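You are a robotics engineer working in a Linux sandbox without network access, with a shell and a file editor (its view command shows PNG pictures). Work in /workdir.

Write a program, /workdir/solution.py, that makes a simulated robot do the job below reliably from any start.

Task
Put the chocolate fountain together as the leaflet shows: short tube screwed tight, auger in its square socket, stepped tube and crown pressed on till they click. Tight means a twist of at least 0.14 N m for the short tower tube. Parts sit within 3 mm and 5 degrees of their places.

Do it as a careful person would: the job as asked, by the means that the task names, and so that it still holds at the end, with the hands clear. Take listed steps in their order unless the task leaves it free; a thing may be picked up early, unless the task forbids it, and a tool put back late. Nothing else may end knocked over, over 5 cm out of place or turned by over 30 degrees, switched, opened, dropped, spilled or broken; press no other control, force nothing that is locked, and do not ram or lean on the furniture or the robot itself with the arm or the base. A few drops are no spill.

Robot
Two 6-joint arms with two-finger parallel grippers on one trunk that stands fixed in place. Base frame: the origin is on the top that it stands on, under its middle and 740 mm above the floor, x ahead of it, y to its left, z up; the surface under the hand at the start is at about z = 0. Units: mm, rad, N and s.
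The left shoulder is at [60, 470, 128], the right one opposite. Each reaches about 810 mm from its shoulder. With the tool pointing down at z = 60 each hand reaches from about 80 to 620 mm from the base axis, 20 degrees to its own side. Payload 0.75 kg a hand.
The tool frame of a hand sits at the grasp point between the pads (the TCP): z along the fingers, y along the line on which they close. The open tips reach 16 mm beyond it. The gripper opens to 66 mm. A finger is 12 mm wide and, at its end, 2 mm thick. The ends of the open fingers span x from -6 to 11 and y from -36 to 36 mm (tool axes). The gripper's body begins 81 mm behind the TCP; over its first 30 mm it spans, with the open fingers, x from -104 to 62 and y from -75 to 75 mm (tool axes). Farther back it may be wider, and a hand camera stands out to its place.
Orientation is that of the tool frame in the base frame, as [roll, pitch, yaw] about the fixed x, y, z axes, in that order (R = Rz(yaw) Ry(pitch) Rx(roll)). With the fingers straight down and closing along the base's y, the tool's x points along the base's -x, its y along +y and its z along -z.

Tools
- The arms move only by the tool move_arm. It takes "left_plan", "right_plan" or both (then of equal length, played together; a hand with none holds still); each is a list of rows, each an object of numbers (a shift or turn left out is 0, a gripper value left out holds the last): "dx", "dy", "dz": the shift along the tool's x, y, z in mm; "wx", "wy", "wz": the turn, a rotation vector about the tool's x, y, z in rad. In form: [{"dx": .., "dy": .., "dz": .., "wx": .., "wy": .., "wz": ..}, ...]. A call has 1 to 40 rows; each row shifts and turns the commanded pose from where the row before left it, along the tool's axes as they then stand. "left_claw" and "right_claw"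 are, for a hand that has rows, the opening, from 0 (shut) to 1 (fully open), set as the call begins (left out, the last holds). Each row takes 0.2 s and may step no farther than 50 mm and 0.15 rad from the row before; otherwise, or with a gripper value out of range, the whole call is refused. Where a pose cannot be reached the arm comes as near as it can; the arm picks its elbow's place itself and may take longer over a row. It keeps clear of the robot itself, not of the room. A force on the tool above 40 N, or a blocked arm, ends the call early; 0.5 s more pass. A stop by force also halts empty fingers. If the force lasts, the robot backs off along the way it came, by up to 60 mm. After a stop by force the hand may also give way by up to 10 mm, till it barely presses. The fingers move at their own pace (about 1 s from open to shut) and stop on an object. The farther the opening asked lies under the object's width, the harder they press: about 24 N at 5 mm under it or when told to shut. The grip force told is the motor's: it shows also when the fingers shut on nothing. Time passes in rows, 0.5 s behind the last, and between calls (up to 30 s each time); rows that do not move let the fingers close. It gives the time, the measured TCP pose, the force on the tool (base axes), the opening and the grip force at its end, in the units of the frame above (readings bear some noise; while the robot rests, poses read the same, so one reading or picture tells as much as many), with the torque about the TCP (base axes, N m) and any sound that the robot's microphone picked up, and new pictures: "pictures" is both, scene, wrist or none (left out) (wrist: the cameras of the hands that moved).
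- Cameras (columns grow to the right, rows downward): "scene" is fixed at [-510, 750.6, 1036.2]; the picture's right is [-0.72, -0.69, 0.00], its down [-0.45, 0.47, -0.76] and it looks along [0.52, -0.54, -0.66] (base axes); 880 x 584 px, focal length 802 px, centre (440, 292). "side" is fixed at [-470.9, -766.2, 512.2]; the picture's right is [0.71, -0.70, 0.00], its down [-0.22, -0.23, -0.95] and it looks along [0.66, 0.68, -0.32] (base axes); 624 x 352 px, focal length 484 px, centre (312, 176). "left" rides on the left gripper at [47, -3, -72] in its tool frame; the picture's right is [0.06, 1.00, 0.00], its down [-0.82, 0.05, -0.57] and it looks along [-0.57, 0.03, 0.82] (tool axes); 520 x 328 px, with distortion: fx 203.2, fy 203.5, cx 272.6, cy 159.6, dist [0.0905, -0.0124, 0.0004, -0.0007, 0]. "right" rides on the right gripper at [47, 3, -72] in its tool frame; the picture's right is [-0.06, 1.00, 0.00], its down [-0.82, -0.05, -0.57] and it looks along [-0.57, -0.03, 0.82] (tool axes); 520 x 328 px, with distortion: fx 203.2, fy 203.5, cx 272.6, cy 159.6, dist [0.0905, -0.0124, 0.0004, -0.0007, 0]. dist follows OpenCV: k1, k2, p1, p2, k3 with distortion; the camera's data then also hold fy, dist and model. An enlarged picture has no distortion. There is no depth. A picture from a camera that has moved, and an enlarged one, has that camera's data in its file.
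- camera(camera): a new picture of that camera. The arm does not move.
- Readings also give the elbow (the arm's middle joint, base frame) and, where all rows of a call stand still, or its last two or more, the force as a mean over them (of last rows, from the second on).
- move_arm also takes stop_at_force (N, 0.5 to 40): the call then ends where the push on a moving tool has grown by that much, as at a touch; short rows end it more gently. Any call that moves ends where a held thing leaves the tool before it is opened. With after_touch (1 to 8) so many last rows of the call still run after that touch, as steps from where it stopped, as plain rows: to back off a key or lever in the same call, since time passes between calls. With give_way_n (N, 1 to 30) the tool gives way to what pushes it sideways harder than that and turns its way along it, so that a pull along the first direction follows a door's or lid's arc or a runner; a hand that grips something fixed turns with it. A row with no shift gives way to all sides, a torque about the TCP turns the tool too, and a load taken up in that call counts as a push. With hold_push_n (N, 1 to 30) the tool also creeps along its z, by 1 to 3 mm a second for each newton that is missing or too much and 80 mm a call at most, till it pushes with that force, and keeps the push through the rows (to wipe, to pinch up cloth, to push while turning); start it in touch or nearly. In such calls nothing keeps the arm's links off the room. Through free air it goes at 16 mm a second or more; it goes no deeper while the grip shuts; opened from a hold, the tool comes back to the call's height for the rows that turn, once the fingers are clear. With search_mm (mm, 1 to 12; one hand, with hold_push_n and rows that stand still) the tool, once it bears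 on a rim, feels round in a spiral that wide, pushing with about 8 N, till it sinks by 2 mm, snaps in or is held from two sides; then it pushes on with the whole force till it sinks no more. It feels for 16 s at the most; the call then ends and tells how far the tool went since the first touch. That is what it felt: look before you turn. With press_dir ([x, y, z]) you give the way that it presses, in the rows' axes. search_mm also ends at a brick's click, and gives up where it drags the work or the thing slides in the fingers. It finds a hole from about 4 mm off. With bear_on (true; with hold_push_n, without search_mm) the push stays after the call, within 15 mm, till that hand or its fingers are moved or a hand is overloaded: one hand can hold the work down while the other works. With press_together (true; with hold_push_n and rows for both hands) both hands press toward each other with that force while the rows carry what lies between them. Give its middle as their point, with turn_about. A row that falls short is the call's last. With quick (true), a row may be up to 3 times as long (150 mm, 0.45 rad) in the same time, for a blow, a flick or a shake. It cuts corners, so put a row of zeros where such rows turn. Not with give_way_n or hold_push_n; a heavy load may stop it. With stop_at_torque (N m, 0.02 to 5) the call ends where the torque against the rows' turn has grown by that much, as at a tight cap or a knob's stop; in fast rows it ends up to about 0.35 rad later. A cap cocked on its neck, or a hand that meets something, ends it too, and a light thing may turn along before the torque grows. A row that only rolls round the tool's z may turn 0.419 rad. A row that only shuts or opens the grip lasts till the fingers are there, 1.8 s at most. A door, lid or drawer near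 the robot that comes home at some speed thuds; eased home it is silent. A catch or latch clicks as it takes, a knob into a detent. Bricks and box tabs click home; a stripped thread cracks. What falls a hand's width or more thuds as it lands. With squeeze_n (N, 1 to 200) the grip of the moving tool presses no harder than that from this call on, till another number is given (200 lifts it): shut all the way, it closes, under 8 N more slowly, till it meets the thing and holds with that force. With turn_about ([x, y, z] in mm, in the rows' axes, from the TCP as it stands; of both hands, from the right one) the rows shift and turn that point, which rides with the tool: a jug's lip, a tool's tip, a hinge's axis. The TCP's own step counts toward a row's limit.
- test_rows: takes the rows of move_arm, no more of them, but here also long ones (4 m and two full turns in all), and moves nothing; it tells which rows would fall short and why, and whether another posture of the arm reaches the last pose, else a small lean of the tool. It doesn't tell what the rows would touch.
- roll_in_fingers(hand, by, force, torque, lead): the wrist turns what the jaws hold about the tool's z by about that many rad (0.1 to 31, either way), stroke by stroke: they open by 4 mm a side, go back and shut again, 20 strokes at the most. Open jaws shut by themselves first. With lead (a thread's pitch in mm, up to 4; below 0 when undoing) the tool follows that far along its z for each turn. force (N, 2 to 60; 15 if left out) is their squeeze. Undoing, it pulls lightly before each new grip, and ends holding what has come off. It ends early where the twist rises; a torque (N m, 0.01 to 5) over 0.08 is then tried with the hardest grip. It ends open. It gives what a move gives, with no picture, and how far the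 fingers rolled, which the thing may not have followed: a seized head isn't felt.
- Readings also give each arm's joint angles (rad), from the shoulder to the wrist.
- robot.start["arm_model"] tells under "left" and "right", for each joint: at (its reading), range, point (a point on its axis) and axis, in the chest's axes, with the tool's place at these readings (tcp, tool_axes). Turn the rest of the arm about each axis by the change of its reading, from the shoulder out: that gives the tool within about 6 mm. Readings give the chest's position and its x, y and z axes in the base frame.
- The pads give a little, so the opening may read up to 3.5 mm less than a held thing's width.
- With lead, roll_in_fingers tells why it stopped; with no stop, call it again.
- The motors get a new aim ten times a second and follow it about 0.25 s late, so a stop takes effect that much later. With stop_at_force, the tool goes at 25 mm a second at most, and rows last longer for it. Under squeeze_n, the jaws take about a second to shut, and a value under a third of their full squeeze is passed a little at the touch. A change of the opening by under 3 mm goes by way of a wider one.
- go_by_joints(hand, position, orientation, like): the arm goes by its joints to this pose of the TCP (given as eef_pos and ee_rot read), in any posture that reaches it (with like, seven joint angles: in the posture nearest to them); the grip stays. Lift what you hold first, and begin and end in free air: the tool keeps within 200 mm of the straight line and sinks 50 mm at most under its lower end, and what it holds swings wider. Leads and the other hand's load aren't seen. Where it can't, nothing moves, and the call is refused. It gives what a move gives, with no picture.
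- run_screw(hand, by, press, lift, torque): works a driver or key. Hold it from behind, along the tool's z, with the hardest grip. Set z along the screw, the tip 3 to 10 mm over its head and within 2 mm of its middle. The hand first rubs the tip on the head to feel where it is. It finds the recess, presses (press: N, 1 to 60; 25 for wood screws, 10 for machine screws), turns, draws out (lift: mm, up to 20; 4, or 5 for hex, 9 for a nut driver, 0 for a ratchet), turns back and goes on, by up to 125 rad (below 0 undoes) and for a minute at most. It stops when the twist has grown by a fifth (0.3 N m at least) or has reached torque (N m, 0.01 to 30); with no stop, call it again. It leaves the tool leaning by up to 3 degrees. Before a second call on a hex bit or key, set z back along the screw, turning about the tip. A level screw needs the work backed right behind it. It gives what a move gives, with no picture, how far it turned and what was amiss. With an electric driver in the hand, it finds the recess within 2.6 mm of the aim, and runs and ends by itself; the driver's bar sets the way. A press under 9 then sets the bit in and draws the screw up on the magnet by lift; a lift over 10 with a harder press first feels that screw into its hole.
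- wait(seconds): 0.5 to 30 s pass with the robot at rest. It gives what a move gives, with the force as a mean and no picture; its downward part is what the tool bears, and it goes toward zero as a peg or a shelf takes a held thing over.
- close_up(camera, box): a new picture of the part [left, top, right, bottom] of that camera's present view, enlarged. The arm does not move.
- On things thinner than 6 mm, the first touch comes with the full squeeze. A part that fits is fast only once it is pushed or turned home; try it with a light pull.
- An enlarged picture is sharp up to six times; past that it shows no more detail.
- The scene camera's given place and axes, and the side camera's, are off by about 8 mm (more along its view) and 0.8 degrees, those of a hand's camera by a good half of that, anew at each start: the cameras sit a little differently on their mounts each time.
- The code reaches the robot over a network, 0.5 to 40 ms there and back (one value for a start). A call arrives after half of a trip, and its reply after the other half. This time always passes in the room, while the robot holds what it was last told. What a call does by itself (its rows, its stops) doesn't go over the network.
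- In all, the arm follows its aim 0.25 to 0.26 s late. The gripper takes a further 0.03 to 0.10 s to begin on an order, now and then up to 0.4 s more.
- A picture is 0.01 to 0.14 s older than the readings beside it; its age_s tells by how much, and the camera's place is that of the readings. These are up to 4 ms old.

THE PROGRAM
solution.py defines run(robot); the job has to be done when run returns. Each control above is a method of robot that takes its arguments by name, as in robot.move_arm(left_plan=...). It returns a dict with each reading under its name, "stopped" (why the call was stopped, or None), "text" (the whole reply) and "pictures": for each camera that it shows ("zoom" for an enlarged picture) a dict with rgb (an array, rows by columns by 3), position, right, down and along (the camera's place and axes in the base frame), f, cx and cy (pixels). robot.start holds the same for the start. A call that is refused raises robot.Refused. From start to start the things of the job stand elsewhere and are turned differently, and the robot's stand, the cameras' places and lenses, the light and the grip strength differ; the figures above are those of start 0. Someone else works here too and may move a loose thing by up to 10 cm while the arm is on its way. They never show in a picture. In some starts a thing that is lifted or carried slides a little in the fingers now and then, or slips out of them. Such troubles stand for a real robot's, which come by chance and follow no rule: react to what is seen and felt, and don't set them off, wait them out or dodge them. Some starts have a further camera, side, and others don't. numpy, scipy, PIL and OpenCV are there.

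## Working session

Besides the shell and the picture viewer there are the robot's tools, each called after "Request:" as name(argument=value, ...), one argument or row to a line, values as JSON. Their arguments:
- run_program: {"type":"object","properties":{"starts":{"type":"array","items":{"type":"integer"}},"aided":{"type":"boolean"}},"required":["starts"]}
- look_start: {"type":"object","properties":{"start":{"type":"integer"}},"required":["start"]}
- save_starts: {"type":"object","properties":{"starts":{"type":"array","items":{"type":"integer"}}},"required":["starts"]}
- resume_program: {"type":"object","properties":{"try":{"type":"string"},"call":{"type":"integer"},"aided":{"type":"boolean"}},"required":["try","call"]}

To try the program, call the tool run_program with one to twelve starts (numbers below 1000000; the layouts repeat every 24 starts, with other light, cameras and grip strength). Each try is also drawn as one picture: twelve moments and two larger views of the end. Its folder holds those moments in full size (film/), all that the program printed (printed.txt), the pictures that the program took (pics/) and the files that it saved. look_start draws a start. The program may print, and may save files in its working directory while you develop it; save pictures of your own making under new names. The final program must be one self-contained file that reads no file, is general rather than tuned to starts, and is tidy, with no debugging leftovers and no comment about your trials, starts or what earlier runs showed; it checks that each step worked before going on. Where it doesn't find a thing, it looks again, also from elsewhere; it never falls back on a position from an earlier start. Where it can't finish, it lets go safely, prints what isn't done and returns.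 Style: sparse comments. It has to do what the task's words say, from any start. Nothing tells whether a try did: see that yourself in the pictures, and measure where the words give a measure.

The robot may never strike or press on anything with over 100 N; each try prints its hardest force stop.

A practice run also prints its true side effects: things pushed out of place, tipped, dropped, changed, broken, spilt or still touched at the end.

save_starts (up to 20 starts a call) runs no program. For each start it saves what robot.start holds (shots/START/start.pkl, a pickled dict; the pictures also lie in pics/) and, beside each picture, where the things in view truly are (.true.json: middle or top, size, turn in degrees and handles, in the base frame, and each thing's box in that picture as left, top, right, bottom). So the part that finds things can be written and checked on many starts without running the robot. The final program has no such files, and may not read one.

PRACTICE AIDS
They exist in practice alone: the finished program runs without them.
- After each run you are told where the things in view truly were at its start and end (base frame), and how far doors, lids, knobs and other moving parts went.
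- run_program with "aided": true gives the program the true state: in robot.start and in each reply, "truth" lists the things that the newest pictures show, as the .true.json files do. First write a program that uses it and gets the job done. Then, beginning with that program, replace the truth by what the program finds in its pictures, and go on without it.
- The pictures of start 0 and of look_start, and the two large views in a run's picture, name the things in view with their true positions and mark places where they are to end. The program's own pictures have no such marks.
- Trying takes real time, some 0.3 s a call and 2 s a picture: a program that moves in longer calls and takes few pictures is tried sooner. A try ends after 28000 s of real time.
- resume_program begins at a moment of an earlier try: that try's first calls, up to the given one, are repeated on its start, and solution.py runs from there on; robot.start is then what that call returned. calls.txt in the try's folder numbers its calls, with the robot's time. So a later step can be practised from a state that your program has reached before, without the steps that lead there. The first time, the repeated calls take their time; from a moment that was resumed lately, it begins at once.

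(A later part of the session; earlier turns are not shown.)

```bash
cd /workdir/dev; cat c_shapes.py d_model.py e_arm.py
```

```text
# ---------------------------------------------------------------- shapes

def ring(r, z, gap, phase=0.):
    n = int(np.clip(2 * np.pi * r / gap, 16, 200))
    a = (np.arange(n) + phase) * 2 * np.pi / n
    return np.stack([r * np.cos(a), r * np.sin(a), z + 0 * a], 1), np.stack([-np.sin(a), np.cos(a), 0 * a], 1)


def line(a, b, gap):
    n = int(np.clip(norm(b - a) / gap, 1, 150))
    return a + np.outer((np.arange(n) + 0.5) / n, b - a), np.tile(unit(b - a), (n, 1))


def box(xs, ys, zs):
    return np.array([(x, y, z) for z in zs for x in xs for y in ys], float)


class Shape:
    round = True

    def edges(self, eye, gap):
        """The edge points that can be seen from eye, and their tangents."""
        P, T = (np.vstack(a) for a in zip((np.zeros((0, 3)),) * 2, *self.curves(eye, gap)))
        seen = ~self.hides(P, eye)
        return P[seen], T[seen]


class Turned(Shape):
    """A solid of revolution: its section as (radius, height), the corners that show as rings, and the faces
    that show as outlines."""

    def __init__(self, section, rings=(), sides=()):
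        self.section, self.rings, self.sides = np.array(section, float), rings, sides
        self.radius, self.height = self.section.max(0)
        self.skin = np.vstack([ring(r, z, 12)[0] for r, z in self.section if r > 0])

    def curves(self, eye, gap):
        for i in self.rings:
            yield ring(*self.section[i], gap, 0.37 * i)
        for i in self.sides:
            a, b = self.section[i], self.section[i + 1]
            dr, dz = unit(b - a)
            c = (dz * a[0] + dr * (eye[2] - a[1])) / (dz * max(np.hypot(*eye[:2]), 1e-6))
            for sign in (-1, 1) if abs(c) < 0.97 else ():
                out = heading(np.arctan2(eye[1], eye[0]) + sign * np.arccos(c))
                yield line((a[0] + 0.02) * out + a[1] * UP, (b[0] + 0.02) * out + b[1] * UP, gap)

    def hides(self, P, eye):
        a, b = self.section, np.roll(self.section, -1, 0)
        far = norm(eye - P)[:, None]
        D = (eye - P) / far
        dr, dz = (b - a).T
        flat = abs(dz) < 1e-3
        dz = np.where(flat, 1e-3, dz)
        r0, r1 = a[:, 0] + dr / dz * (P[:, 2:] - a[:, 1]), dr / dz * D[:, 2:]
        A = (D[:, :2] ** 2).sum(1)[:, None] - r1 ** 2
        B = (P[:, :2] * D[:, :2]).sum(1)[:, None] - r0 * r1
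        disc = B * B - A * ((P[:, :2] ** 2).sum(1)[:, None] - r0 ** 2)
        t = (a[:, 1] - P[:, 2:]) / np.where(abs(D[:, 2:]) < 1e-9, 1e-9, D[:, 2:])
        r = np.hypot(P[:, :1] + t * D[:, :1], P[:, 1:2] + t * D[:, 1:2])
        hit = flat & (t > 0.7) & (t < far) & ((r - a[:, 0]) * (r - b[:, 0]) < 0)
        for sign in (-1, 1):
            t = (sign * np.sqrt(np.maximum(disc, 0)) - B) / np.where(abs(A) < 1e-9, 1e-9, A)
            u = (P[:, 2:] + t * D[:, 2:] - a[:, 1]) / dz
            hit |= ~flat & (disc > 0) & (t > 0.7) & (t < far) & (u >= 0) & (u <= 1)
        return hit.any(1)

    def distance(self, P):
        """How far the points are outside the shape; below zero inside it."""
        a, d = self.section, np.roll(self.section, -1, 0) - self.section
        e = np.stack([np.hypot(P[:, 0], P[:, 1]), P[:, 2]], 1)[:, None] - a
        gap = norm(e - d * np.clip((e * d).sum(2) / (d * d).sum(1), 0, 1)[..., None]).min(1)
        u = e[..., 1] / np.where(d[:, 1], d[:, 1], 1e-9)
        return np.where(((u >= 0) & (u < 1) & (u * d[:, 0] > e[..., 0])).sum(1) % 2, -gap, gap)


def rod(radius, low, high, rings=(), sides=()):
    return Turned([(0, low), (radius, low), (radius, high), (0, high)], rings, sides)


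class Block(Shape):
    """The convex hull of some corners."""
    round = False

    def __init__(self, corners):
        hull = ConvexHull(corners)
        self.planes = np.unique(hull.equations.round(6), axis=0)
        self.radius, self.height = np.hypot(*corners[:, :2].T).max(), corners[:, 2].max()
        on = abs(corners @ self.planes[:, :3].T + self.planes[:, 3]) < 1e-3
        self.lines = [(corners[i], corners[j]) for i in hull.vertices for j in hull.vertices
                      if i < j and (on[i] & on[j]).sum() > 1]
        self.skin = np.vstack([corners] + [line(a, b, 12)[0] for a, b in self.lines])

    def curves(self, eye, gap):
        return [line(a, b, gap) for a, b in self.lines]

    def hides(self, P, eye):
        far = norm(eye - P)[:, None]
        rate = (eye - P) / far @ self.planes[:, :3].T
        t = -(P @ self.planes[:, :3].T + self.planes[:, 3] + 0.01) / np.where(abs(rate) < 1e-9, 1e-9, rate)
        return np.where(rate < 0, t, 0.7).max(1, initial=0.7) < np.where(rate < 0, far, np.minimum(t, far)).min(1)

    def distance(self, P):
        return (P @ self.planes[:, :3].T + self.planes[:, 3]).max(1)


class Group(Shape):
    """Shapes that share one frame."""

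    def __init__(self, *members):
        self.members, self.round = members, all(m.round for m in members)
        self.radius, self.height = max(m.radius for m in members), max(m.height for m in members)
        self.skin = np.vstack([m.skin for m in members])

    def curves(self, eye, gap):
        return [c for m in self.members for c in m.curves(eye, gap)]

    def hides(self, P, eye):
        return np.any([m.hides(P, eye) for m in self.members], 0)

    def distance(self, P):
        return np.min([m.distance(P) for m in self.members], 0)


class Flights(Turned):
    """The auger's screw: seven turns, of which the ends run out into the shaft."""
    round = False

    def __init__(self):
        super().__init__([(0, 22), (13, 22), (13, 163), (0, 163)])

    def curves(self, eye, gap):
        a = np.arange(2.5, 14 * np.pi - 2.5, gap / 13)
        for face in (-1, 1):
            yield (np.stack([13 * np.cos(a), 13 * np.sin(a), 22.5 + face + a * 10 / np.pi], 1),
                   unit(np.stack([-13 * np.sin(a), 13 * np.cos(a), 10 / np.pi + 0 * a], 1)))

    def hides(self, P, eye):
        D = unit(eye - P)
        A, B = (D[:, :2] ** 2).sum(1) + 1e-9, (P[:, :2] * D[:, :2]).sum(1)
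        half = np.sqrt(np.maximum(B * B - A * ((P[:, :2] ** 2).sum(1) - 169), 0))
        near, far = np.maximum((-B - half) / A, 0), np.clip((-B + half) / A, 0, norm(eye - P))
        Q = P[:, None] + np.linspace(near, far, 7).T[..., None] * D[:, None]
        lap = np.floor((Q[..., 2] - 22.5) / 20 - np.unwrap(np.arctan2(Q[..., 1], Q[..., 0])) / 2 / np.pi)
        return ((lap[:, 1:] != lap[:, :-1]) & (Q[:, 1:, 2] > 24) & (Q[:, 1:, 2] < 161)).any(1) & (far > near)


class Socket(Turned):
    """The boss of the base, with the square mouth in its top."""
    round = False

    def __init__(self):
        super().__init__([(0, 78), (19.5, 78), (19.5, 91.7), (17.9, 94), (0, 94)], rings=(3,))

    def curves(self, eye, gap):
        c = box((-5.4, 5.4), (-5.4, 5.4), (94,))[[0, 1, 3, 2, 0]]
        return [*super().curves(eye, 2 * gap), *(line(a, b, gap / 2) for a, b in zip(c, c[1:]))]


def tier(rim, collar, neck):
    dome = [(collar + (rim - collar) * u, neck * (1 - u * u)) for u in (1, .75, .4, 0)]
    return Turned(dome + [(collar, neck + 14), (collar - 3, neck + 14), (collar - 3, neck - 1.2)]
                  + [(r - 1.5, max(z - 1.2, 0)) for r, z in dome[2::-1]], rings=(0, 3, 4, 5, 6))


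SHAPES = {
    'base': Turned([(0, 0), (70, 5), (70, 72), (90, 80), (104, 104), (97.9, 104), (86, 82.7), (75, 78), (19.5, 78),
                    (19.5, 91.7), (17.9, 94), (0, 94)], rings=(4, 5, 6)),
    'large tier': tier(72, 26, 28),
    'middle tier': tier(58, 23.5, 24),
    'small tier': tier(45, 21, 20),
    'crown': Turned([(21, 0), (21, 16), (27, 22), (27, 32), (25, 32), (25, 22.7), (14.4, 15), (18, 14), (18, 0)],
                    rings=(0, 3, 4, 5, 6)),
    'short tube': Turned([(25, 0), (25, 55), (22.5, 55), (22.5, 74), (21.5, 75), (19.65, 75), (18.7, 74),
                          (18.7, 62.5), (15.3, 62.5), (15.3, 0)], rings=range(1, 9)),
    'stepped tube': Turned([(18, 0), (18, 12), (22.5, 12), (22.5, 36), (20, 36), (20, 74), (17.5, 74), (17.5, 111),
                            (16.7, 112), (15.2, 112), (15.2, 0)], rings=(2, 3, 4, 5, 6, 8, 9)),
    'stand': Block(box((-40, 40), (-40, 40), (0, 21))),
    'auger': Group(Turned([(0, 16), (5.75, 16), (5.75, 189.5), (4.6, 191), (0, 191)], rings=(3,), sides=(1,)),
                   Flights(), Block(box((-5, 5), (-5, 5), (0, 16)))),
}

SOCKET = Socket()

# The robot's own bulk; the gripper and its shut fingers are in tool axes.
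GRIPPER = Group(Block(box((-25, 25), (-60, 60), (-81, -112))), Block(box((-25, 25), (-35, 35), (-112, -200))),
                Block(box((25, 62), (-22, 22), (-76, -100))), Block(box((-104, -25), (-24, 24), (-81, -140))))
FINGERS = [Block(np.r_[box((-2.5, 8), (0, 2.5 * s), (16.3,)), box((-25, 31), (0, 24 * s), (-52,)),
                       box((-18, 24), (0, 26 * s), (-81,))]) for s in (1, -1)]
UPPER_ARM, FOREARM = rod(30, 0, 306), rod(32, 0, 300)
ARM_FOOT = Turned([(0, 0), (115, 0), (115, 22), (75, 22), (75, 80), (50, 80), (50, 150), (0, 150)])
MAST_FOOT, MAST = rod(47, 0, 85), rod(30, 40, 800)


# ---------------------------------------------------------------- the arms' geometry and the model of the scene

class Chain:
    """An arm's kinematics in the base frame."""
    JOINTS = [0, 1, 3, 4, 5, 6]

    def __init__(self, start, hand):
        m = start['arm_model'][hand]
        axes, chest = np.array(start['chest axes']).T, np.array(start['chest position'])
        self.q0, self.limits = np.array(m['at'])[self.JOINTS], np.array(m['range'])[self.JOINTS]
        self.points = np.array(m['point'])[self.JOINTS] @ axes.T + chest
        self.axes = unit(np.array(m['axis'])[self.JOINTS] @ axes.T)
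        self.p0 = axes @ m['tcp'] + chest
        self.R0 = Rotation.from_matrix(axes @ np.array(m['tool_axes']).T).as_matrix()
        self.shoulder = self.points[1]
        self.limits[[2, 4], 0] = 0.3, 0.15  # keeps the elbow and the wrist from going straight

    def forward(self, q):
        """Tool place and axes, the joints' places, and the Jacobian."""
        R, t, points, axes = EYE, np.zeros(3), np.zeros((6, 3)), np.zeros((6, 3))
        for i in range(6):
            points[i], axes[i] = R @ self.points[i] + t, R @ self.axes[i]
            R = R @ turn(self.axes[i] * (q[i] - self.q0[i]))
            t = points[i] - R @ self.points[i]
        p = R @ self.p0 + t
        return p, R @ self.R0, points, np.vstack([np.cross(axes, p - points).T, axes.T])

    def inverse(self, p, R, q):
        scale = np.array([.005] * 3 + [1.] * 3)
        for _ in range(30):
            p1, R1, _, J = self.forward(q)
            e, J = np.r_[p - p1, cv2.Rodrigues(R @ R1.T)[0][:, 0]] * scale, J * scale[:, None]
            if abs(e).max() < 3e-5:
                return q
            step = np.linalg.solve(J.T @ J + 1e-4 * np.eye(6), J.T @ e)
            q = q + step * min(1, 0.5 / abs(step).max())
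        return None

    def room(self, q):
        """How far the nearest joint is from its limit."""
        return min((q - self.limits[:, 0]).min(), (self.limits[:, 1] - q).min())

    def bearing(self, p):
        return np.arctan2(*(p - self.shoulder)[1::-1])

    def guess(self, p, R):
        """A posture with the elbow up and the wrist bent down, near the pose."""
        side, az = np.sign(self.axes[0, 2]), self.bearing(p - 200 * R[:, 2])
        across = np.cross(UP, heading(az))
        return np.array([side * az, 0, 1.3, 0, 1.1, side * np.arctan2(R[:, 0] @ across, R[:, 1] @ across)])

    def angles(self, reply, hand):
        """The joint readings, with their rounding refined by the tool's position reading."""
        q = np.array(reply[hand + '_joint angles'])[self.JOINTS]
        p, _, _, J = self.forward(q)
        return q + J[:3].T @ np.linalg.solve(J[:3] @ J[:3].T + 300 ** 2 * EYE, reply[hand + '_eef_pos'] - p)


class Frame:
    """A pose, with its Jacobian (speed of the origin, turn rate) over the model's unknowns at index."""

    def __init__(self, p, R, index=(), J=np.zeros((6, 0))):
        self.p, self.R, self.index, self.J = p, R, np.array(index, int), J

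    def at(self, height):
        return self.p + height * self.R[:, 2]

    def child(self, p, R, index, pivot):
        at = self.R @ p
        J = np.hstack([self.J, np.kron(np.eye(2), self.R)])
        J[:3, :-6] -= skew(at) @ self.J[3:]
        J[:3, -3:] = self.R @ skew(pivot * R[:, 2])
        return Frame(self.p + at, self.R @ R, np.r_[self.index, index], J)


class Stop:
    """An arm's reading at rest; its own unknowns take up the encoders' steps."""

    def __init__(self, hand, q, index=None):
        self.hand, self.q, self.index = hand, q, index


class Body:
    """Something rigid on the table, in a hand or on a parent. Its unknown turn is about the height pivot."""

    def __init__(self, shape, p, R, index, hand=None, parent=None, pivot=0.):
        self.shape, self.p, self.R, self.index = shape, p, R, index
        self.hand, self.parent, self.pivot = hand, parent, pivot


class Model:
    def __init__(self, start):
        self.x, self.sigma, self.sightings, self.factor = np.zeros(0), np.zeros(0), [], None
        self.chains = {h: Chain(start, h) for h in HANDS}
        self.errors = {h: self.unknowns([1 * DEG, .5 * DEG, .5 * DEG] + [3 * DEG] * 3 + [8, 8, 3]) for h in HANDS}
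        self.cameras = {}
        for name, d in start['pictures'].items():
            p = np.array(d['position'], float)
            R = Rotation.from_matrix(np.array([d['right'], d['down'], d['along']]).T).as_matrix()
            if name in HANDS:
                tool = Rotation.from_euler('xyz', start[name + '_ee_rot']).as_matrix()
                self.cameras[name] = Body(None, tool.T @ (p - start[name + '_eef_pos']), tool.T @ R,
                                          self.unknowns([4, 4, 5] + [.5 * DEG] * 3), name)
            else:
                self.cameras[name] = Body(None, p, R, self.unknowns([10] * 3 + [.8 * DEG] * 3))

    def unknowns(self, sigma):
        self.x, self.sigma, self.factor = np.r_[self.x, np.zeros(len(sigma))], np.r_[self.sigma, sigma], None
        return np.arange(len(self.x) - len(sigma), len(self.x))

    def tool(self, stop):
        index = self.errors[stop.hand]
        q = stop.q + self.x[index[:6]] + (0 if stop.index is None else self.x[stop.index])
        p, R, _, J = self.chains[stop.hand].forward(q)
        frame = Frame(p + self.x[index[6:]], R, index, np.hstack([J, np.eye(6)[:, :3]]))
        if stop.index is not None:
            frame.index, frame.J = np.r_[index, stop.index], np.hstack([frame.J, J])
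        return frame

    def local(self, body):
        R = turn(self.x[body.index[3:]]) @ body.R
        return body.p + self.x[body.index[:3]] + body.pivot * (body.R - R)[:, 2], R

    def frame(self, body, stops=None):
        return self.support(body, stops).child(*self.local(body), body.index, body.pivot)

    def support(self, body, stops):
        if body.hand:
            return self.tool(stops[body.hand])
        return self.frame(body.parent) if body.parent else Frame(np.zeros(3), EYE)

    def relative(self, camera, body, stops):
        """The body as the camera has it."""
        c, b = self.frame(self.cameras[camera], stops), self.frame(body, stops)
        J = np.hstack([b.J, -c.J])
        J[:3, len(b.index):] += skew(b.p - c.p) @ c.J[3:]
        index, back = np.unique(np.r_[b.index, c.index], return_inverse=True)
        J = np.kron(np.eye(2), c.R.T) @ J @ np.eye(len(index))[back]
        return Frame(c.R.T @ (b.p - c.p), c.R.T @ b.R, index, J)

    def covariance(self, frame):
        if self.factor is None:
            self.solve(1)
        J = np.zeros((6, len(self.x)))
        J[:, frame.index] = frame.J * self.sigma[frame.index]
        return J @ cho_solve(self.factor, J.T, check_finite=False)

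    def misfit(self, sighting):
        camera, body, stops, t, R, spins, weight = sighting
        f = self.relative(camera, body, stops)
        twist = swing(f.R[:, 2], R[:, 2]) if spins else cv2.Rodrigues(R @ f.R.T)[0][:, 0]
        return np.r_[t - f.p, twist], f

    def add(self, camera, body, stops, fit, spins):
        info = fit.info / (0.3 ** 2 + 0.002 * fit.support.sum())
        ray = np.r_[fit.t * 0.0012, 0, 0, 0]
        weight = info @ np.linalg.inv(np.eye(6) + (spread(0.08, 0.08 * DEG) + np.outer(ray, ray)) @ info)
        self.sightings.append((camera, body, dict(stops), fit.t, fit.R, spins, (weight + weight.T) / 2))
        self.solve()

    def solve(self, rounds=3):
        for k in range(rounds):
            H, g = np.eye(len(self.x)), -self.x / self.sigma
            for s in self.sightings:
                e, f = self.misfit(s)
                fresh = k == 0 and rounds > 1 and s is self.sightings[-1]
                W = s[-1] / (1 if fresh else 1 + e @ s[-1] @ e / 20)
                J = f.J * self.sigma[f.index]
                H[np.ix_(f.index, f.index)] += J.T @ W @ J
                g[f.index] += J.T @ W @ e
            self.factor = cho_factor(H, check_finite=False)
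            self.x = self.x + self.sigma * cho_solve(self.factor, g, check_finite=False)


# ---------------------------------------------------------------- moving an arm

def along(a, b):
    """A frame at a whose z points to b."""
    return a, turn(swing(UP, unit(b - a)))


class Arm:
    SLACK = np.array([3.8, 9, 6, 2.5, 1.5, 3]) / 1000
    SAG = np.array([0, -4, -3, 0, -4.5, 0]) / 1000

    def __init__(self, cell, hand):
        self.cell, self.hand, self.model, self.chain = cell, hand, cell.model, cell.model.chains[hand]
        self.lag, self.stop, self.anchor = np.zeros(6), Stop(hand, None), None

    @property
    def held(self):
        return next((body for body in self.cell.parts.values() if body.hand == self.hand), None)

    def read(self, reply):
        self.q = self.chain.angles(reply, self.hand)
        self.width, self.grip = reply[self.hand + '_grip_width'], reply[self.hand + '_grasp_force']
        self.force, self.twist = np.array(reply[self.hand + '_ft_force']), reply[self.hand + '_wrist_torque'][2]
        near = self.anchor is not None and abs(self.q - self.anchor).max() < 0.35
        self.stop = Stop(self.hand, self.q, self.stop.index if near else None)

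    def fix(self):
        """The present stop, with unknowns for what the arm's model misses round this posture."""
        if self.stop.index is None:
            self.stop.index, self.anchor = self.model.unknowns([.0006] * 3 + [.001] * 3), self.q
        return self.stop

    def errors(self):
        x = self.model.x[self.model.errors[self.hand]]
        return x[:6] + (0 if self.stop.index is None else self.model.x[self.stop.index]), x[6:]

    def pose(self, q=None):
        """Where the tool truly is at these readings, with the joints' places."""
        dq, dp = self.errors()
        p, R, points, _ = self.chain.forward((self.q if q is None else q) + dq)
        return p + dp, R, points + dp

    def posture(self, p, R, near=None):
        """The readings at which the tool truly has this pose, or None."""
        dq, dp = self.errors()
        q = self.chain.inverse(p - dp, R, self.chain.guess(p, R) if near is None else near + dq)
        if q is None:
            return None
        if near is None:
            q = wrap(q if q[4] > 0 else q * [1, 1, 1, 1, -1, 1] + [0, 0, 0, np.pi, 0, np.pi])
        return q - dq if self.chain.room(q - dq) > 0.04 else None

    def solids(self, q=None, width=None):
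        """The arm's bulk as (shape, place, axes), from the fingers inward."""
        p, R, points = self.pose(q)
        half = R[:, 1] * (self.width if width is None else width) / 2
        return [(FINGERS[0], p + half, R), (FINGERS[1], p - half, R), (GRIPPER, p, R),
                (FOREARM, *along(points[2], points[4])), (UPPER_ARM, *along(points[1], points[2]))]

    def sweep(self, a, b, mm=40., rad=0.13):
        """Postures that lead from a to b by the joints, a row apart."""
        J = [self.chain.forward(a + (b - a) * u)[3] @ (b - a) for u in (0, .5, 1)]
        n = int(np.ceil(max(max(norm(v[:3]) / mm, norm(v[3:]) / rad) for v in J) + 1e-6))
        return [a + (b - a) * (i + 1) / n for i in range(n)]

    def straight(self, p, R, mm=15., q=None):
        """Postures that lead the tool straight to this pose."""
        path = [self.q if q is None else q]
        p0, R0, _ = self.pose(path[0])
        w = rotvec(R @ R0.T)
        n = int(np.ceil(max(norm(p - p0) / mm, norm(w) / 0.08, 1e-6)))
        for i in range(1, n + 1):
            path.append(self.posture(p0 + (p - p0) * i / n, turn(w * i / n) @ R0, path[-1]))
            if path[-1] is None or abs(path[-1] - path[-2]).max() > 0.5:
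                return None
        return path[1:]

    def rows(self, path):
        """Rows along the path. Each joint is led by its friction's slack, on the side to which it moves."""
        rows, last = [], self.q
        p0, R0 = self.chain.forward(last + self.lag + self.SAG)[:2]
        for q in path:
            lag = self.SLACK * np.sign(q - last) * (abs(q - last) * len(path) > 8e-4)
            p, R = self.chain.forward(q + lag + self.SAG)[:2]
            d, w = R0.T @ (p - p0), rotvec(R0.T @ R)
            n = int(np.ceil(max(norm(d) / 49, norm(w) / 0.148, 1e-6)))
            for i in range(n):
                step = np.r_[turn(-w * i / n) @ d, w] / n
                rows.append(dict(zip(('dx', 'dy', 'dz', 'wx', 'wy', 'wz'), step.tolist())))
            last, p0, R0 = q, p, R
        return rows, lag

    def drive(self, path, touch=False, **options):
        """Runs the path and returns the last reply. Unless it may touch, a shortfall counts as the servo's bias."""
        for i in range(0, len(path), 30):
            piece = path[i:i + 30]
            (rows, lag), far = self.rows(piece), abs(piece[-1] - self.q).max() > 0.15
            reply = self.call(rows + [{'dx': 0.}], **options)
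            short = piece[-1] - self.q
            self.lag = lag + short * (1 if touch else 0.2 if far else 0.5)
            if reply['stopped']:
                self.lag = np.zeros(6)
                break
        return reply

    def call(self, rows, claw=None, **options):
        if claw is not None:
            options[self.hand + '_claw'] = float(np.clip(claw / 66, 0, 1))
        return self.cell.call('move_arm', **{self.hand + '_plan': rows}, **options)

    def slide(self, p, R, mm=15., **options):
        path = self.straight(p, R, mm)
        if path is None:
            raise Trouble(f'the {self.hand} arm does not reach {p.round()}')
        return self.drive(path, **options)

    def settle(self, p, R, within=0.3, tries=4):
        for _ in range(tries):
            at, axes, _ = self.pose()
            if norm(at - p) < within and norm(rotvec(axes @ R.T)) < within * DEG:
                break
            self.slide(p, R)
```

```bash
cd /workdir/dev; cat f_cell.py g_find.py h_scout.py
```

```text
# ---------------------------------------------------------------- the work cell: seeing, and moving clear of things

class Cell:
    def __init__(self, robot):
        self.robot, self.model, self.parts, self.snaps = robot, Model(robot.start), {}, 0
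        self.lenses = {name: Picture(d) for name, d in robot.start['pictures'].items()}
        self.fixed = [name for name in self.lenses if name not in HANDS]
        self.arms = {hand: Arm(self, hand) for hand in HANDS}
        for arm in self.arms.values():
            arm.read(robot.start)
        self.fixtures = [(MAST_FOOT, np.zeros(3), EYE), (MAST, *along(np.zeros(3), np.array([-.42, 0, 1])))]
        self.fixtures += [(ARM_FOOT, arm.chain.shoulder * [1, 1, 0], EYE) for arm in self.arms.values()]

    def call(self, name, **options):
        reply = getattr(self.robot, name)(**options)
        heard = str(reply.get('heard'))
        self.snaps += heard.count('snap') - heard.count('pop')
        for hand, arm in self.arms.items():
            if hand + '_eef_pos' in reply:
                arm.read(reply)
        return reply

    def stops(self):
        return {hand: arm.stop for hand, arm in self.arms.items()}

    def frame(self, body):
        return self.model.frame(body, self.stops())

    def place(self, name, p, R, sigma, hand=None, parent=None, pivot=0.):
        """Takes the part to be at this pose, give or take sigma. What sits on it goes along."""
        old, body = self.parts.get(name), Body(SHAPES[name], p, R, self.model.unknowns(sigma), hand, parent, pivot)
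        f = self.model.support(body, self.stops())
        body.p, body.R = f.R.T @ (p - f.p), f.R.T @ R
        for other, b in self.parts.items():
            if old and b.parent is old:
                self.parts[other] = Body(b.shape, b.p, b.R, b.index, None, body, b.pivot)
        self.parts[name] = body
        return body

    def renew(self, name, sigma, pivot=0.):
        """Lets the part's pose be unknown again by that much."""
        old, f = self.parts[name], self.frame(self.parts[name])
        return self.place(name, f.p, f.R, sigma, old.hand, old.parent, pivot)

    def solids(self, without=()):
        frames = [(b.shape, self.frame(b)) for b in self.parts.values() if b not in without]
        return self.fixtures + [(shape, f.p, f.R) for shape, f in frames]

    def screens(self, camera, *bodies):
        """All that may hide the bodies, in the camera's axes."""
        c = self.frame(self.model.cameras[camera])
        solids = self.solids(bodies)
        for hand, arm in self.arms.items():
            solids = solids + arm.solids()[:2 if hand == camera else None]
        return [(shape, c.R.T @ (p - c.p), c.R.T @ R) for shape, p, R in solids]

    def sees(self, camera, body, shape=None):
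        """The pixels and Jacobian of the body's edges that the camera should show."""
        f = self.model.relative(camera, body, self.stops())
        return trace(self.lenses[camera], shape or body.shape, f.p, f.R, self.screens(camera, body), 1)[::2]

    def look(self, camera, body, shape=None, yaws=(0,)):
        """Measures the body in a close-up, trying these turns about its axis. False where it does not show."""
        for hand in {camera, body.hand} & set(HANDS):
            self.arms[hand].fix()
        lens, screens, shape = self.lenses[camera], self.screens(camera, body), shape or body.shape
        f = self.model.relative(camera, body, self.stops())
        cov = self.model.covariance(f) + spread(0.3, 0.2 * DEG)
        uv, J = self.sees(camera, body, shape)
        if len(uv) < 25:
            return False
        size = np.array([lens.w, lens.h])
        half = np.maximum(np.ptp(uv, axis=0) / 2 + 2.5 * np.sqrt(((J @ cov) * J).sum(1).max()) + 3, size / 12)
        middle = np.clip((uv.min(0) + uv.max(0)) / 2, size / 12, size - size / 12)
        corners = np.r_[np.maximum(middle - half, 0), np.minimum(middle + half, size)]
        pic = Picture(self.call('close_up', camera=camera, box=corners.round().astype(int).tolist())['pictures']['zoom'])
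        fits = [(fit_shape(pic, shape, f.p, f.R @ turn(UP * yaw), cov, screens), yaw) for yaw in yaws]
        fit, yaw = max(fits, key=lambda pair: pair[0].quality if pair[0] else 0)
        if fit is None or fit.quality < 0.33:
            return False
        body.R = body.R @ turn(UP * yaw)
        self.model.add(camera, body, self.stops(), fit, shape.round)
        return True

    def clearance(self, arm, q, solids, width=None, load=None):
        """The least gap between the solids or the table and the arm, with a load (shape, place, axes) in its tool."""
        own = arm.solids(q, width)
        if load:
            _, p, R = own[2]
            own.append((load[0], p + R @ load[1], R @ load[2]))
        skin = np.vstack([shape.skin @ R.T + p for shape, p, R in own if shape not in (FOREARM, UPPER_ARM)])
        links = np.vstack([p + np.outer(np.linspace(low, shape.height, 8), R[:, 2])
                           for (shape, p, R), low in zip(own[3:5], (0, 150))])
        P, thick = np.vstack([skin, links]), np.r_[np.zeros(len(skin)), np.full(len(links), FOREARM.radius)]
        least = (P[:, 2] - thick).min()
        for shape, p, R in solids:
            local = (P - p) @ R
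            near = (np.hypot(local[:, 0], local[:, 1]) - thick < shape.radius + 60) & (local[:, 2] < shape.height + 90)
            if near.any():
                least = min(least, (shape.distance(local[near]) - thick[near]).min())
        return least

    def other(self, arm):
        return self.arms[HANDS[arm.hand == 'left']]

    def route(self, arm, goal, margins=(20,)):
        """A path by the joints to the posture that keeps clear of everything, or None."""
        solids = self.solids([arm.held]) + self.other(arm).solids()
        load = arm.held and (arm.held.shape, *self.model.local(arm.held))

        def gap(q):
            return self.clearance(arm, q, solids, load=load)

        def raised(q, by):
            return np.clip(q + by * np.array([0, -1, 0, 0, 1, 0]), *(arm.chain.limits.T + [[0.07], [-0.07]]))

        p, R, _ = arm.pose()
        aside = [arm.posture(p + 50 * heading(az), R, arm.q) for az in np.arange(8) * np.pi / 4]
        ways = [[raised(arm.q, a), raised(goal, b)] for a in (0, .15, .35, .6) for b in (0, .15, .35, .6)]
        ways += [[raised(arm.q, a), via, raised(goal, a)] for a in (0, .3) for via in self.vias(arm, goal)]
        ways += [[q, raised(q, a), raised(goal, .15)] for q in aside if q is not None for a in (.35, .6)]
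        ways = sorted(([arm.q, *way, goal] for way in ways), key=lambda way: norm(np.diff(way, axis=0)).sum())
        for margin in margins:
            need = min(margin, gap(arm.q) - 1, gap(goal) - 1)
            for way in ways:
                path = [q for a, b in zip(way, way[1:]) if norm(b - a) > 1e-6 for q in arm.sweep(a, b)] or [goal]
                if all(gap(q) > need for q in path[::-1]):
                    return path
        return None

    def vias(self, arm, goal):
        mid = (arm.q + goal) / 2
        return [np.array([q1, q2, 1.2, mid[3], 1.3, mid[5]]) for q1 in (arm.q[0], mid[0], goal[0]) for q2 in (-.5, -.1)]

    def travel(self, arm, goal, **options):
        path = None if goal is None else self.route(arm, goal, (20, 8))
        if path is None:
            raise Trouble(f'the {arm.hand} arm has no clear way')
        self.follow(arm, path, **options)

    def follow(self, arm, path, **options):
        reply = arm.drive(path, **options)
        if reply['stopped']:
            raise Trouble(f'the {arm.hand} arm was stopped: {reply["stopped"]}')

    def aim(self, arm, eye, target, spin=0.):
        """The posture that puts the hand's camera at eye, with the target in the free part of its picture."""
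        p, R = self.model.local(self.model.cameras[arm.hand])
        sight = R @ unit(np.array([0, -0.2, 1]))
        axes = attitude(arm.chain.bearing(eye), 0, spin)
        axes = turn(swing(axes @ sight, unit(target - eye))) @ axes
        return arm.posture(eye - axes @ p, axes)

    def vantage(self, arm, target, stances, sides=(0, .5, -.5, 1, -1, 1.6, -1.6, 2.3, -2.3), avoid=(), without=()):
        """Takes the hand's camera to the first stance (back, up) and side from which it has the target in view."""
        solids = self.solids() + self.other(arm).solids() + list(avoid)
        for back, up in stances:
            for side in sides:
                az = arm.chain.bearing(target) + side
                eye = target - back * heading(az) + up * UP
                q = self.aim(arm, eye, target, np.clip(wrap(arm.chain.bearing(eye) - az), -2.4, 2.4))
                if q is None or self.clearance(arm, q, solids) < 30:
                    continue
                if any(shape.hides((target - p)[None] @ R, (eye - p) @ R)[0] for shape, p, R in self.solids(without)):
                    continue
                path = self.route(arm, q)
                if path:
                    self.follow(arm, path)
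                    return True
        return False

    def park(self, arm):
        q = arm.posture(arm.chain.shoulder + [220, 0, 250], attitude(0, 0.3))
        if abs(q - arm.q).max() > 0.1:
            self.travel(arm, q)

    def clear(self):
        for arm in sorted(self.arms.values(), key=lambda arm: -arm.pose()[0][2]):
            self.park(arm)


# ---------------------------------------------------------------- searching the table

STEP = 2.5
TABLE = np.stack(np.meshgrid(np.arange(-100, 740, STEP), np.arange(-720, 720, STEP), 0.), -1)[:, :, 0]
# The rings (radius, height) by which each part shows from above.
MARKS = {
    'base': [(104, 104), (97.9, 104)],
    'large tier': [(72, 0), (26, 42), (23, 42)],
    'middle tier': [(58, 0), (23.5, 38), (20.5, 38)],
    'small tier': [(45, 0), (21, 33), (18, 33)],
    'crown': [(27, 33), (25, 33), (14.4, 15)],
    'short tube': [(22, 75), (19, 75), (25, 55), (25, 0)],
    'stepped tube': [(17, 112), (15, 112), (22.5, 38), (20, 75)],
}


class View:
    """A wide picture, and how well it shows each part of the table."""

    def __init__(self, cell, camera, screens=('base',)):
        self.camera, self.body, self.stops = camera, cell.model.cameras[camera], cell.stops()
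        self.pic = Picture(cell.call('camera', camera=camera)['pictures'][camera])
        c, grid = cell.frame(self.body), TABLE[4::8, 4::8]
        P = (grid + 40 * UP - c.p).reshape(-1, 3) @ c.R
        seen = self.pic.shows(self.pic.pixel(P)) & (P[:, 2] > 50)
        for shape, t, R in cell.screens(camera, *(b for name, b in cell.parts.items() if name not in screens)):
            seen[seen] = ~shape.hides((P[seen] - t) @ R, -R.T @ t)
        grain = norm(P) ** 2 / max(c.p[2] - 40, 1) / self.pic.f[0]
        worth = np.float32(seen * np.clip(1.6 - grain / 3.5, 0, 1)).reshape(grid.shape[:2])
        self.worth = cv2.resize(cv2.erode(worth, np.ones((3, 3))), TABLE.shape[1::-1])


class Survey:
    """Wide pictures laid onto level planes, where the outlines of the parts are searched."""

    def __init__(self, model, views):
        self.views = [(view, model.frame(view.body, view.stops)) for view in views]
        self.worth, self.fields = sum(view.worth for view in views) + 0.5, {}

    def field(self, z):
        if z not in self.fields:
            self.fields[z] = np.zeros((2, *TABLE.shape[:2]), np.float32)
            for view, c in self.views:
                uv = view.pic.pixel((TABLE[::4, ::4] + [1.5 * STEP, 1.5 * STEP, z] - c.p) @ c.R)
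                uv = cv2.resize(np.float32(uv), TABLE.shape[1::-1])
                level = cv2.remap(view.pic.smooth, uv, None, cv2.INTER_LINEAR, borderMode=cv2.BORDER_REPLICATE)
                self.fields[z] += np.array(edge_field(level, 0.7)) * view.worth / self.worth
        return self.fields[z]

    def response(self, P, T):
        half, total = int(abs(P[:, :2]).max() / STEP) + 2, 0
        at = np.round(P[:, :2] / STEP).astype(int) + half
        for field, value in zip(self.field(P[0, 2]), (T[:, 1] ** 2 - T[:, 0] ** 2, -2 * T[:, 0] * T[:, 1])):
            stencil = np.zeros((2 * half + 1,) * 2, np.float32)
            np.add.at(stencil, (at[:, 1], at[:, 0]), value / len(P))
            total = total + cv2.filter2D(field, -1, stencil)
        return np.maximum(total, 0.01)

    def candidates(self, name, taken):
        """The likeliest places and turns of the part, away from the circles (middle, radius) that are taken."""
        if name == 'stand':
            yaws, maps = np.arange(12) * 7.5 * DEG, []
            for yaw in yaws:
                c = box((-40, 40), (-40, 40), (21,))[[0, 1, 3, 2, 0]] @ turn(UP * yaw).T
                maps.append(np.min([self.response(*line(a, b, 1)) for a, b in zip(c, c[1:])], 0))
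            score, yaw = np.max(maps, 0), yaws[np.argmax(maps, 0)]
        else:
            score = np.exp(np.mean([np.log(self.response(*ring(r, z, 1))) for r, z in MARKS[name]], 0))
            yaw = 0 * score
        for middle, radius in taken:
            score[norm((TABLE - middle)[..., :2]) < radius] = 0
        i, j = np.nonzero((score == maximum_filter(score, 15)) & (score > 0.08))
        return [(TABLE[i[k], j[k]], turn(UP * yaw[i[k], j[k]])) for k in np.argsort(-score[i, j])]

    def points(self):
        """Places of the details that show in two pictures."""
        sift, found, points = cv2.SIFT_create(600), [], [np.zeros((0, 3))]
        for view, c in self.views:
            keys, looks = sift.detectAndCompute(cv2.cvtColor(view.pic.rgb, cv2.COLOR_RGB2GRAY), None)
            if len(keys) > 1:
                found.append((c.p, view.pic.rays(np.array([k.pt for k in keys])) @ c.R.T, unit(looks)))
        for (p, A, a), (q, B, b) in combinations(found, 2):
            like = a @ b.T
            match = like.argmax(1)
            mutual = (like.argmax(0)[match] == np.arange(len(a))) & (like.max(1) > 0.88)
            A, B = A[mutual], B[match[mutual]]
            N = np.cross(A, B)
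            square = (N * N).sum(1) + 1e-9
            u, v = ((np.cross(q - p, D) * N).sum(1) / square for D in (B, A))
            good = (u > 150) & (v > 150) & ((N @ (q - p)) ** 2 < 6 * square) & (square > 0.02)
            points.append((p + u[:, None] * A)[good])
        return np.vstack(points)

    def leaflet(self):
        """The leaflet's bulk, from the leaning plane on which its print lies; None if there is none."""
        P = self.points()
        P = P[(P[:, 2] > 15) & (P[:, 2] < 270) & (P[:, 0] > 0) & (norm(P) < 1000)]
        if len(P) < 40:
            return None
        a, b, c = P[RNG.integers(len(P), size=(3, 500))]
        N = unit(np.cross(b - a, c - a))
        on = (abs(N @ P.T - (N * a).sum(1)[:, None]) < 8) & (abs(abs(N[:, 2:]) - 0.45) < 0.15)
        P = P[on[on.sum(1).argmax()]]
        group = connected_components(norm(P[:, None] - P) < 60)[1]
        P = P[group == np.bincount(group, minlength=1).argmax()]
        if len(P) < 30:
            return None
        n = np.linalg.svd(P - P.mean(0), full_matrices=False)[2][2]
        back = unit(-np.sign(n[2]) * n * [1, 1, 0])
        R = np.stack([back, np.cross(UP, back), UP], 1)
        x, y, z = (P @ R).T
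        slope, foot = np.polyfit(z, x, 1)
        more = np.clip(440 - np.ptp(y), 20, 80)
        ends = (y.min() - more, y.max() + more)
        return (Block(np.r_[box((foot - 12, foot + 190), ends, (0,)),
                            box((foot + 270 * slope - 5, foot + 200), ends, (270,))]), np.zeros(3), R)


class Scout:
    """Calibrates the arms on the fountain's base, and finds the parts."""
    # The camera's place for each calibrating look: back from the base, aside, height; and the hand's spin.
    STANCES = [(230, 0, 420, 0), (60, 90, 380, -1.3), (220, 120, 400, -2.6), (300, -40, 350, -0.3),
               (90, -100, 400, 1.4), (200, -130, 390, 2.6), (130, 0, 350, 0)]
    LOOSE = ['large tier', 'middle tier', 'small tier', 'stand', 'crown', 'short tube', 'stepped tube']

    def __init__(self, cell):
        self.cell, self.model, self.parts = cell, cell.model, cell.parts

    def start(self):
        cell = self.cell
        for arm in sorted(cell.arms.values(), key=lambda arm: -arm.pose()[0][2]):
            cell.follow(arm, arm.sweep(arm.q, arm.q + [0, -0.25, 0, 0, 0, 0]))
            cell.park(arm)
        self.find_base()
        views = [View(cell, camera) for camera in cell.fixed]
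        for arm in cell.arms.values():
            views += self.calibrate(arm) + self.sweep(arm)
        survey = Survey(self.model, views)
        cell.fixtures += filter(None, [survey.leaflet()])
        for name in self.LOOSE:
            for p, R in survey.candidates(name, self.taken(name))[:1]:
                self.suppose(name, p, R)
        for name in self.LOOSE:
            if name not in self.parts or not self.confirm(name):
                self.find(name, survey)

    def suppose(self, name, p, R, mm=5.):
        self.cell.place(name, p, R, [mm, mm, .2, .002, .002, .2 if name == 'base' else .1])
        if name == 'stand':
            self.cell.place('auger', p + 5 * UP, R, [mm, mm, 1, .02, .02, .1])

    def taken(self, name):
        bodies = [b for other, b in self.parts.items() if other not in (name, 'auger') and not b.hand and not b.parent]
        return [(self.cell.frame(b).p, b.shape.radius + 10) for b in bodies]

    def find_base(self):
        def hand_views():
            for arm in self.cell.arms.values():
                for x, y in ((300, 0), (350, 250), (150, 150)):
                    if self.cell.vantage(arm, np.array([x, y * np.sign(arm.chain.shoulder[1]), 100]), [(230, 320)]):
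                        yield View(self.cell, arm.hand, ())
                self.cell.park(arm)

        for view in chain((View(self.cell, camera, ()) for camera in self.cell.fixed), hand_views()):
            for p, R in Survey(self.model, [view]).candidates('base', [])[:3]:
                self.suppose('base', p, R, 25)
                if self.cell.look(view.camera, self.parts['base']):
                    return self.cell.clear()
        raise Trouble('the base is not to be seen')

    def calibrate(self, arm):
        cell, base, views, seen = self.cell, self.parts['base'], [], 0
        for back, side, z, spin in self.STANCES:
            foot = cell.frame(base).p
            az = arm.chain.bearing(foot)
            eye = foot - back * heading(az) + side * heading(az + np.pi / 2) + z * UP
            q = cell.aim(arm, eye, foot + 100 * UP, spin)
            path = q is not None and cell.route(arm, q)
            if path:
                cell.follow(arm, path)
                seen += cell.look(arm.hand, base)
                views.append(View(cell, arm.hand))
        if seen < 4:
            raise Trouble(f'the {arm.hand} camera does not make out the base')
        cell.look(arm.hand, base, SOCKET, np.arange(4) * np.pi / 8)
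        return views

    def sweep(self, arm):
        """Wide pictures of the arm's side of the table."""
        views, side = [], np.sign(arm.chain.shoulder[1])
        for x, y in ((70, 60), (480, 130), (470, 400), (260, 330), (170, 560)):
            if self.cell.vantage(arm, np.array([x, side * y, 0]), [(150, 400), (90, 400)]):
                views.append(View(self.cell, arm.hand))
        self.cell.park(arm)
        return views

    def watchers(self, target, stances, without=()):
        """Takes one hand after the other to look at the target, and yields it there."""
        for arm in sorted(self.cell.arms.values(), key=lambda arm: norm(target - arm.chain.shoulder)):
            self.cell.park(self.cell.other(arm))
            for sides in (0, .4, -.4, .8, -.8), (1.3, -1.3, 1.8, -1.8, 2.4, -2.4):
                if self.cell.vantage(arm, target, stances, sides, without=without):
                    yield arm

    def confirm(self, name):
        """Looks closely whether the part is where it is thought to be."""
        body = self.parts[name]
        bodies = [body] + [self.parts['auger']] * (name == 'stand')
        target = self.cell.frame(body).at(max(b.shape.height for b in bodies) / 2)
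        for arm in islice(self.watchers(target, [(170, 330 - target[2]), (110, 340 - target[2])], bodies), 2):
            if self.cell.look(arm.hand, body):
                if name != 'stand':
                    return True
                f = self.cell.frame(body)
                auger = self.cell.place('auger', f.at(5), f.R, [1.5, 1.5, 1, .02, .02, .06])
                if self.cell.look(arm.hand, auger, yaws=np.arange(4) * np.pi / 2):
                    return True
        return False

    def find(self, name, survey=None):
        """Searches the part: round where it was last, then all over the table."""
        def surveys():
            yield from filter(None, [survey])
            views = [View(self.cell, camera) for camera in self.cell.fixed]
            if old and not survey:
                near = self.watchers(self.cell.frame(old).p * [1, 1, 0], [(150, 360), (90, 380)], [old])
                views += [View(self.cell, arm.hand) for arm in islice(near, 2)]
                yield Survey(self.model, views)
            for arm in self.cell.arms.values():
                self.cell.park(self.cell.other(arm))
                views += self.sweep(arm)
            yield Survey(self.model, views)

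        old = self.parts.get(name)
        for found in surveys():
            for p, R in found.candidates(name, self.taken(name))[:3]:
                self.suppose(name, p, R)
                if self.confirm(name):
                    return
        raise Trouble(f'the {name} is not to be found')
```

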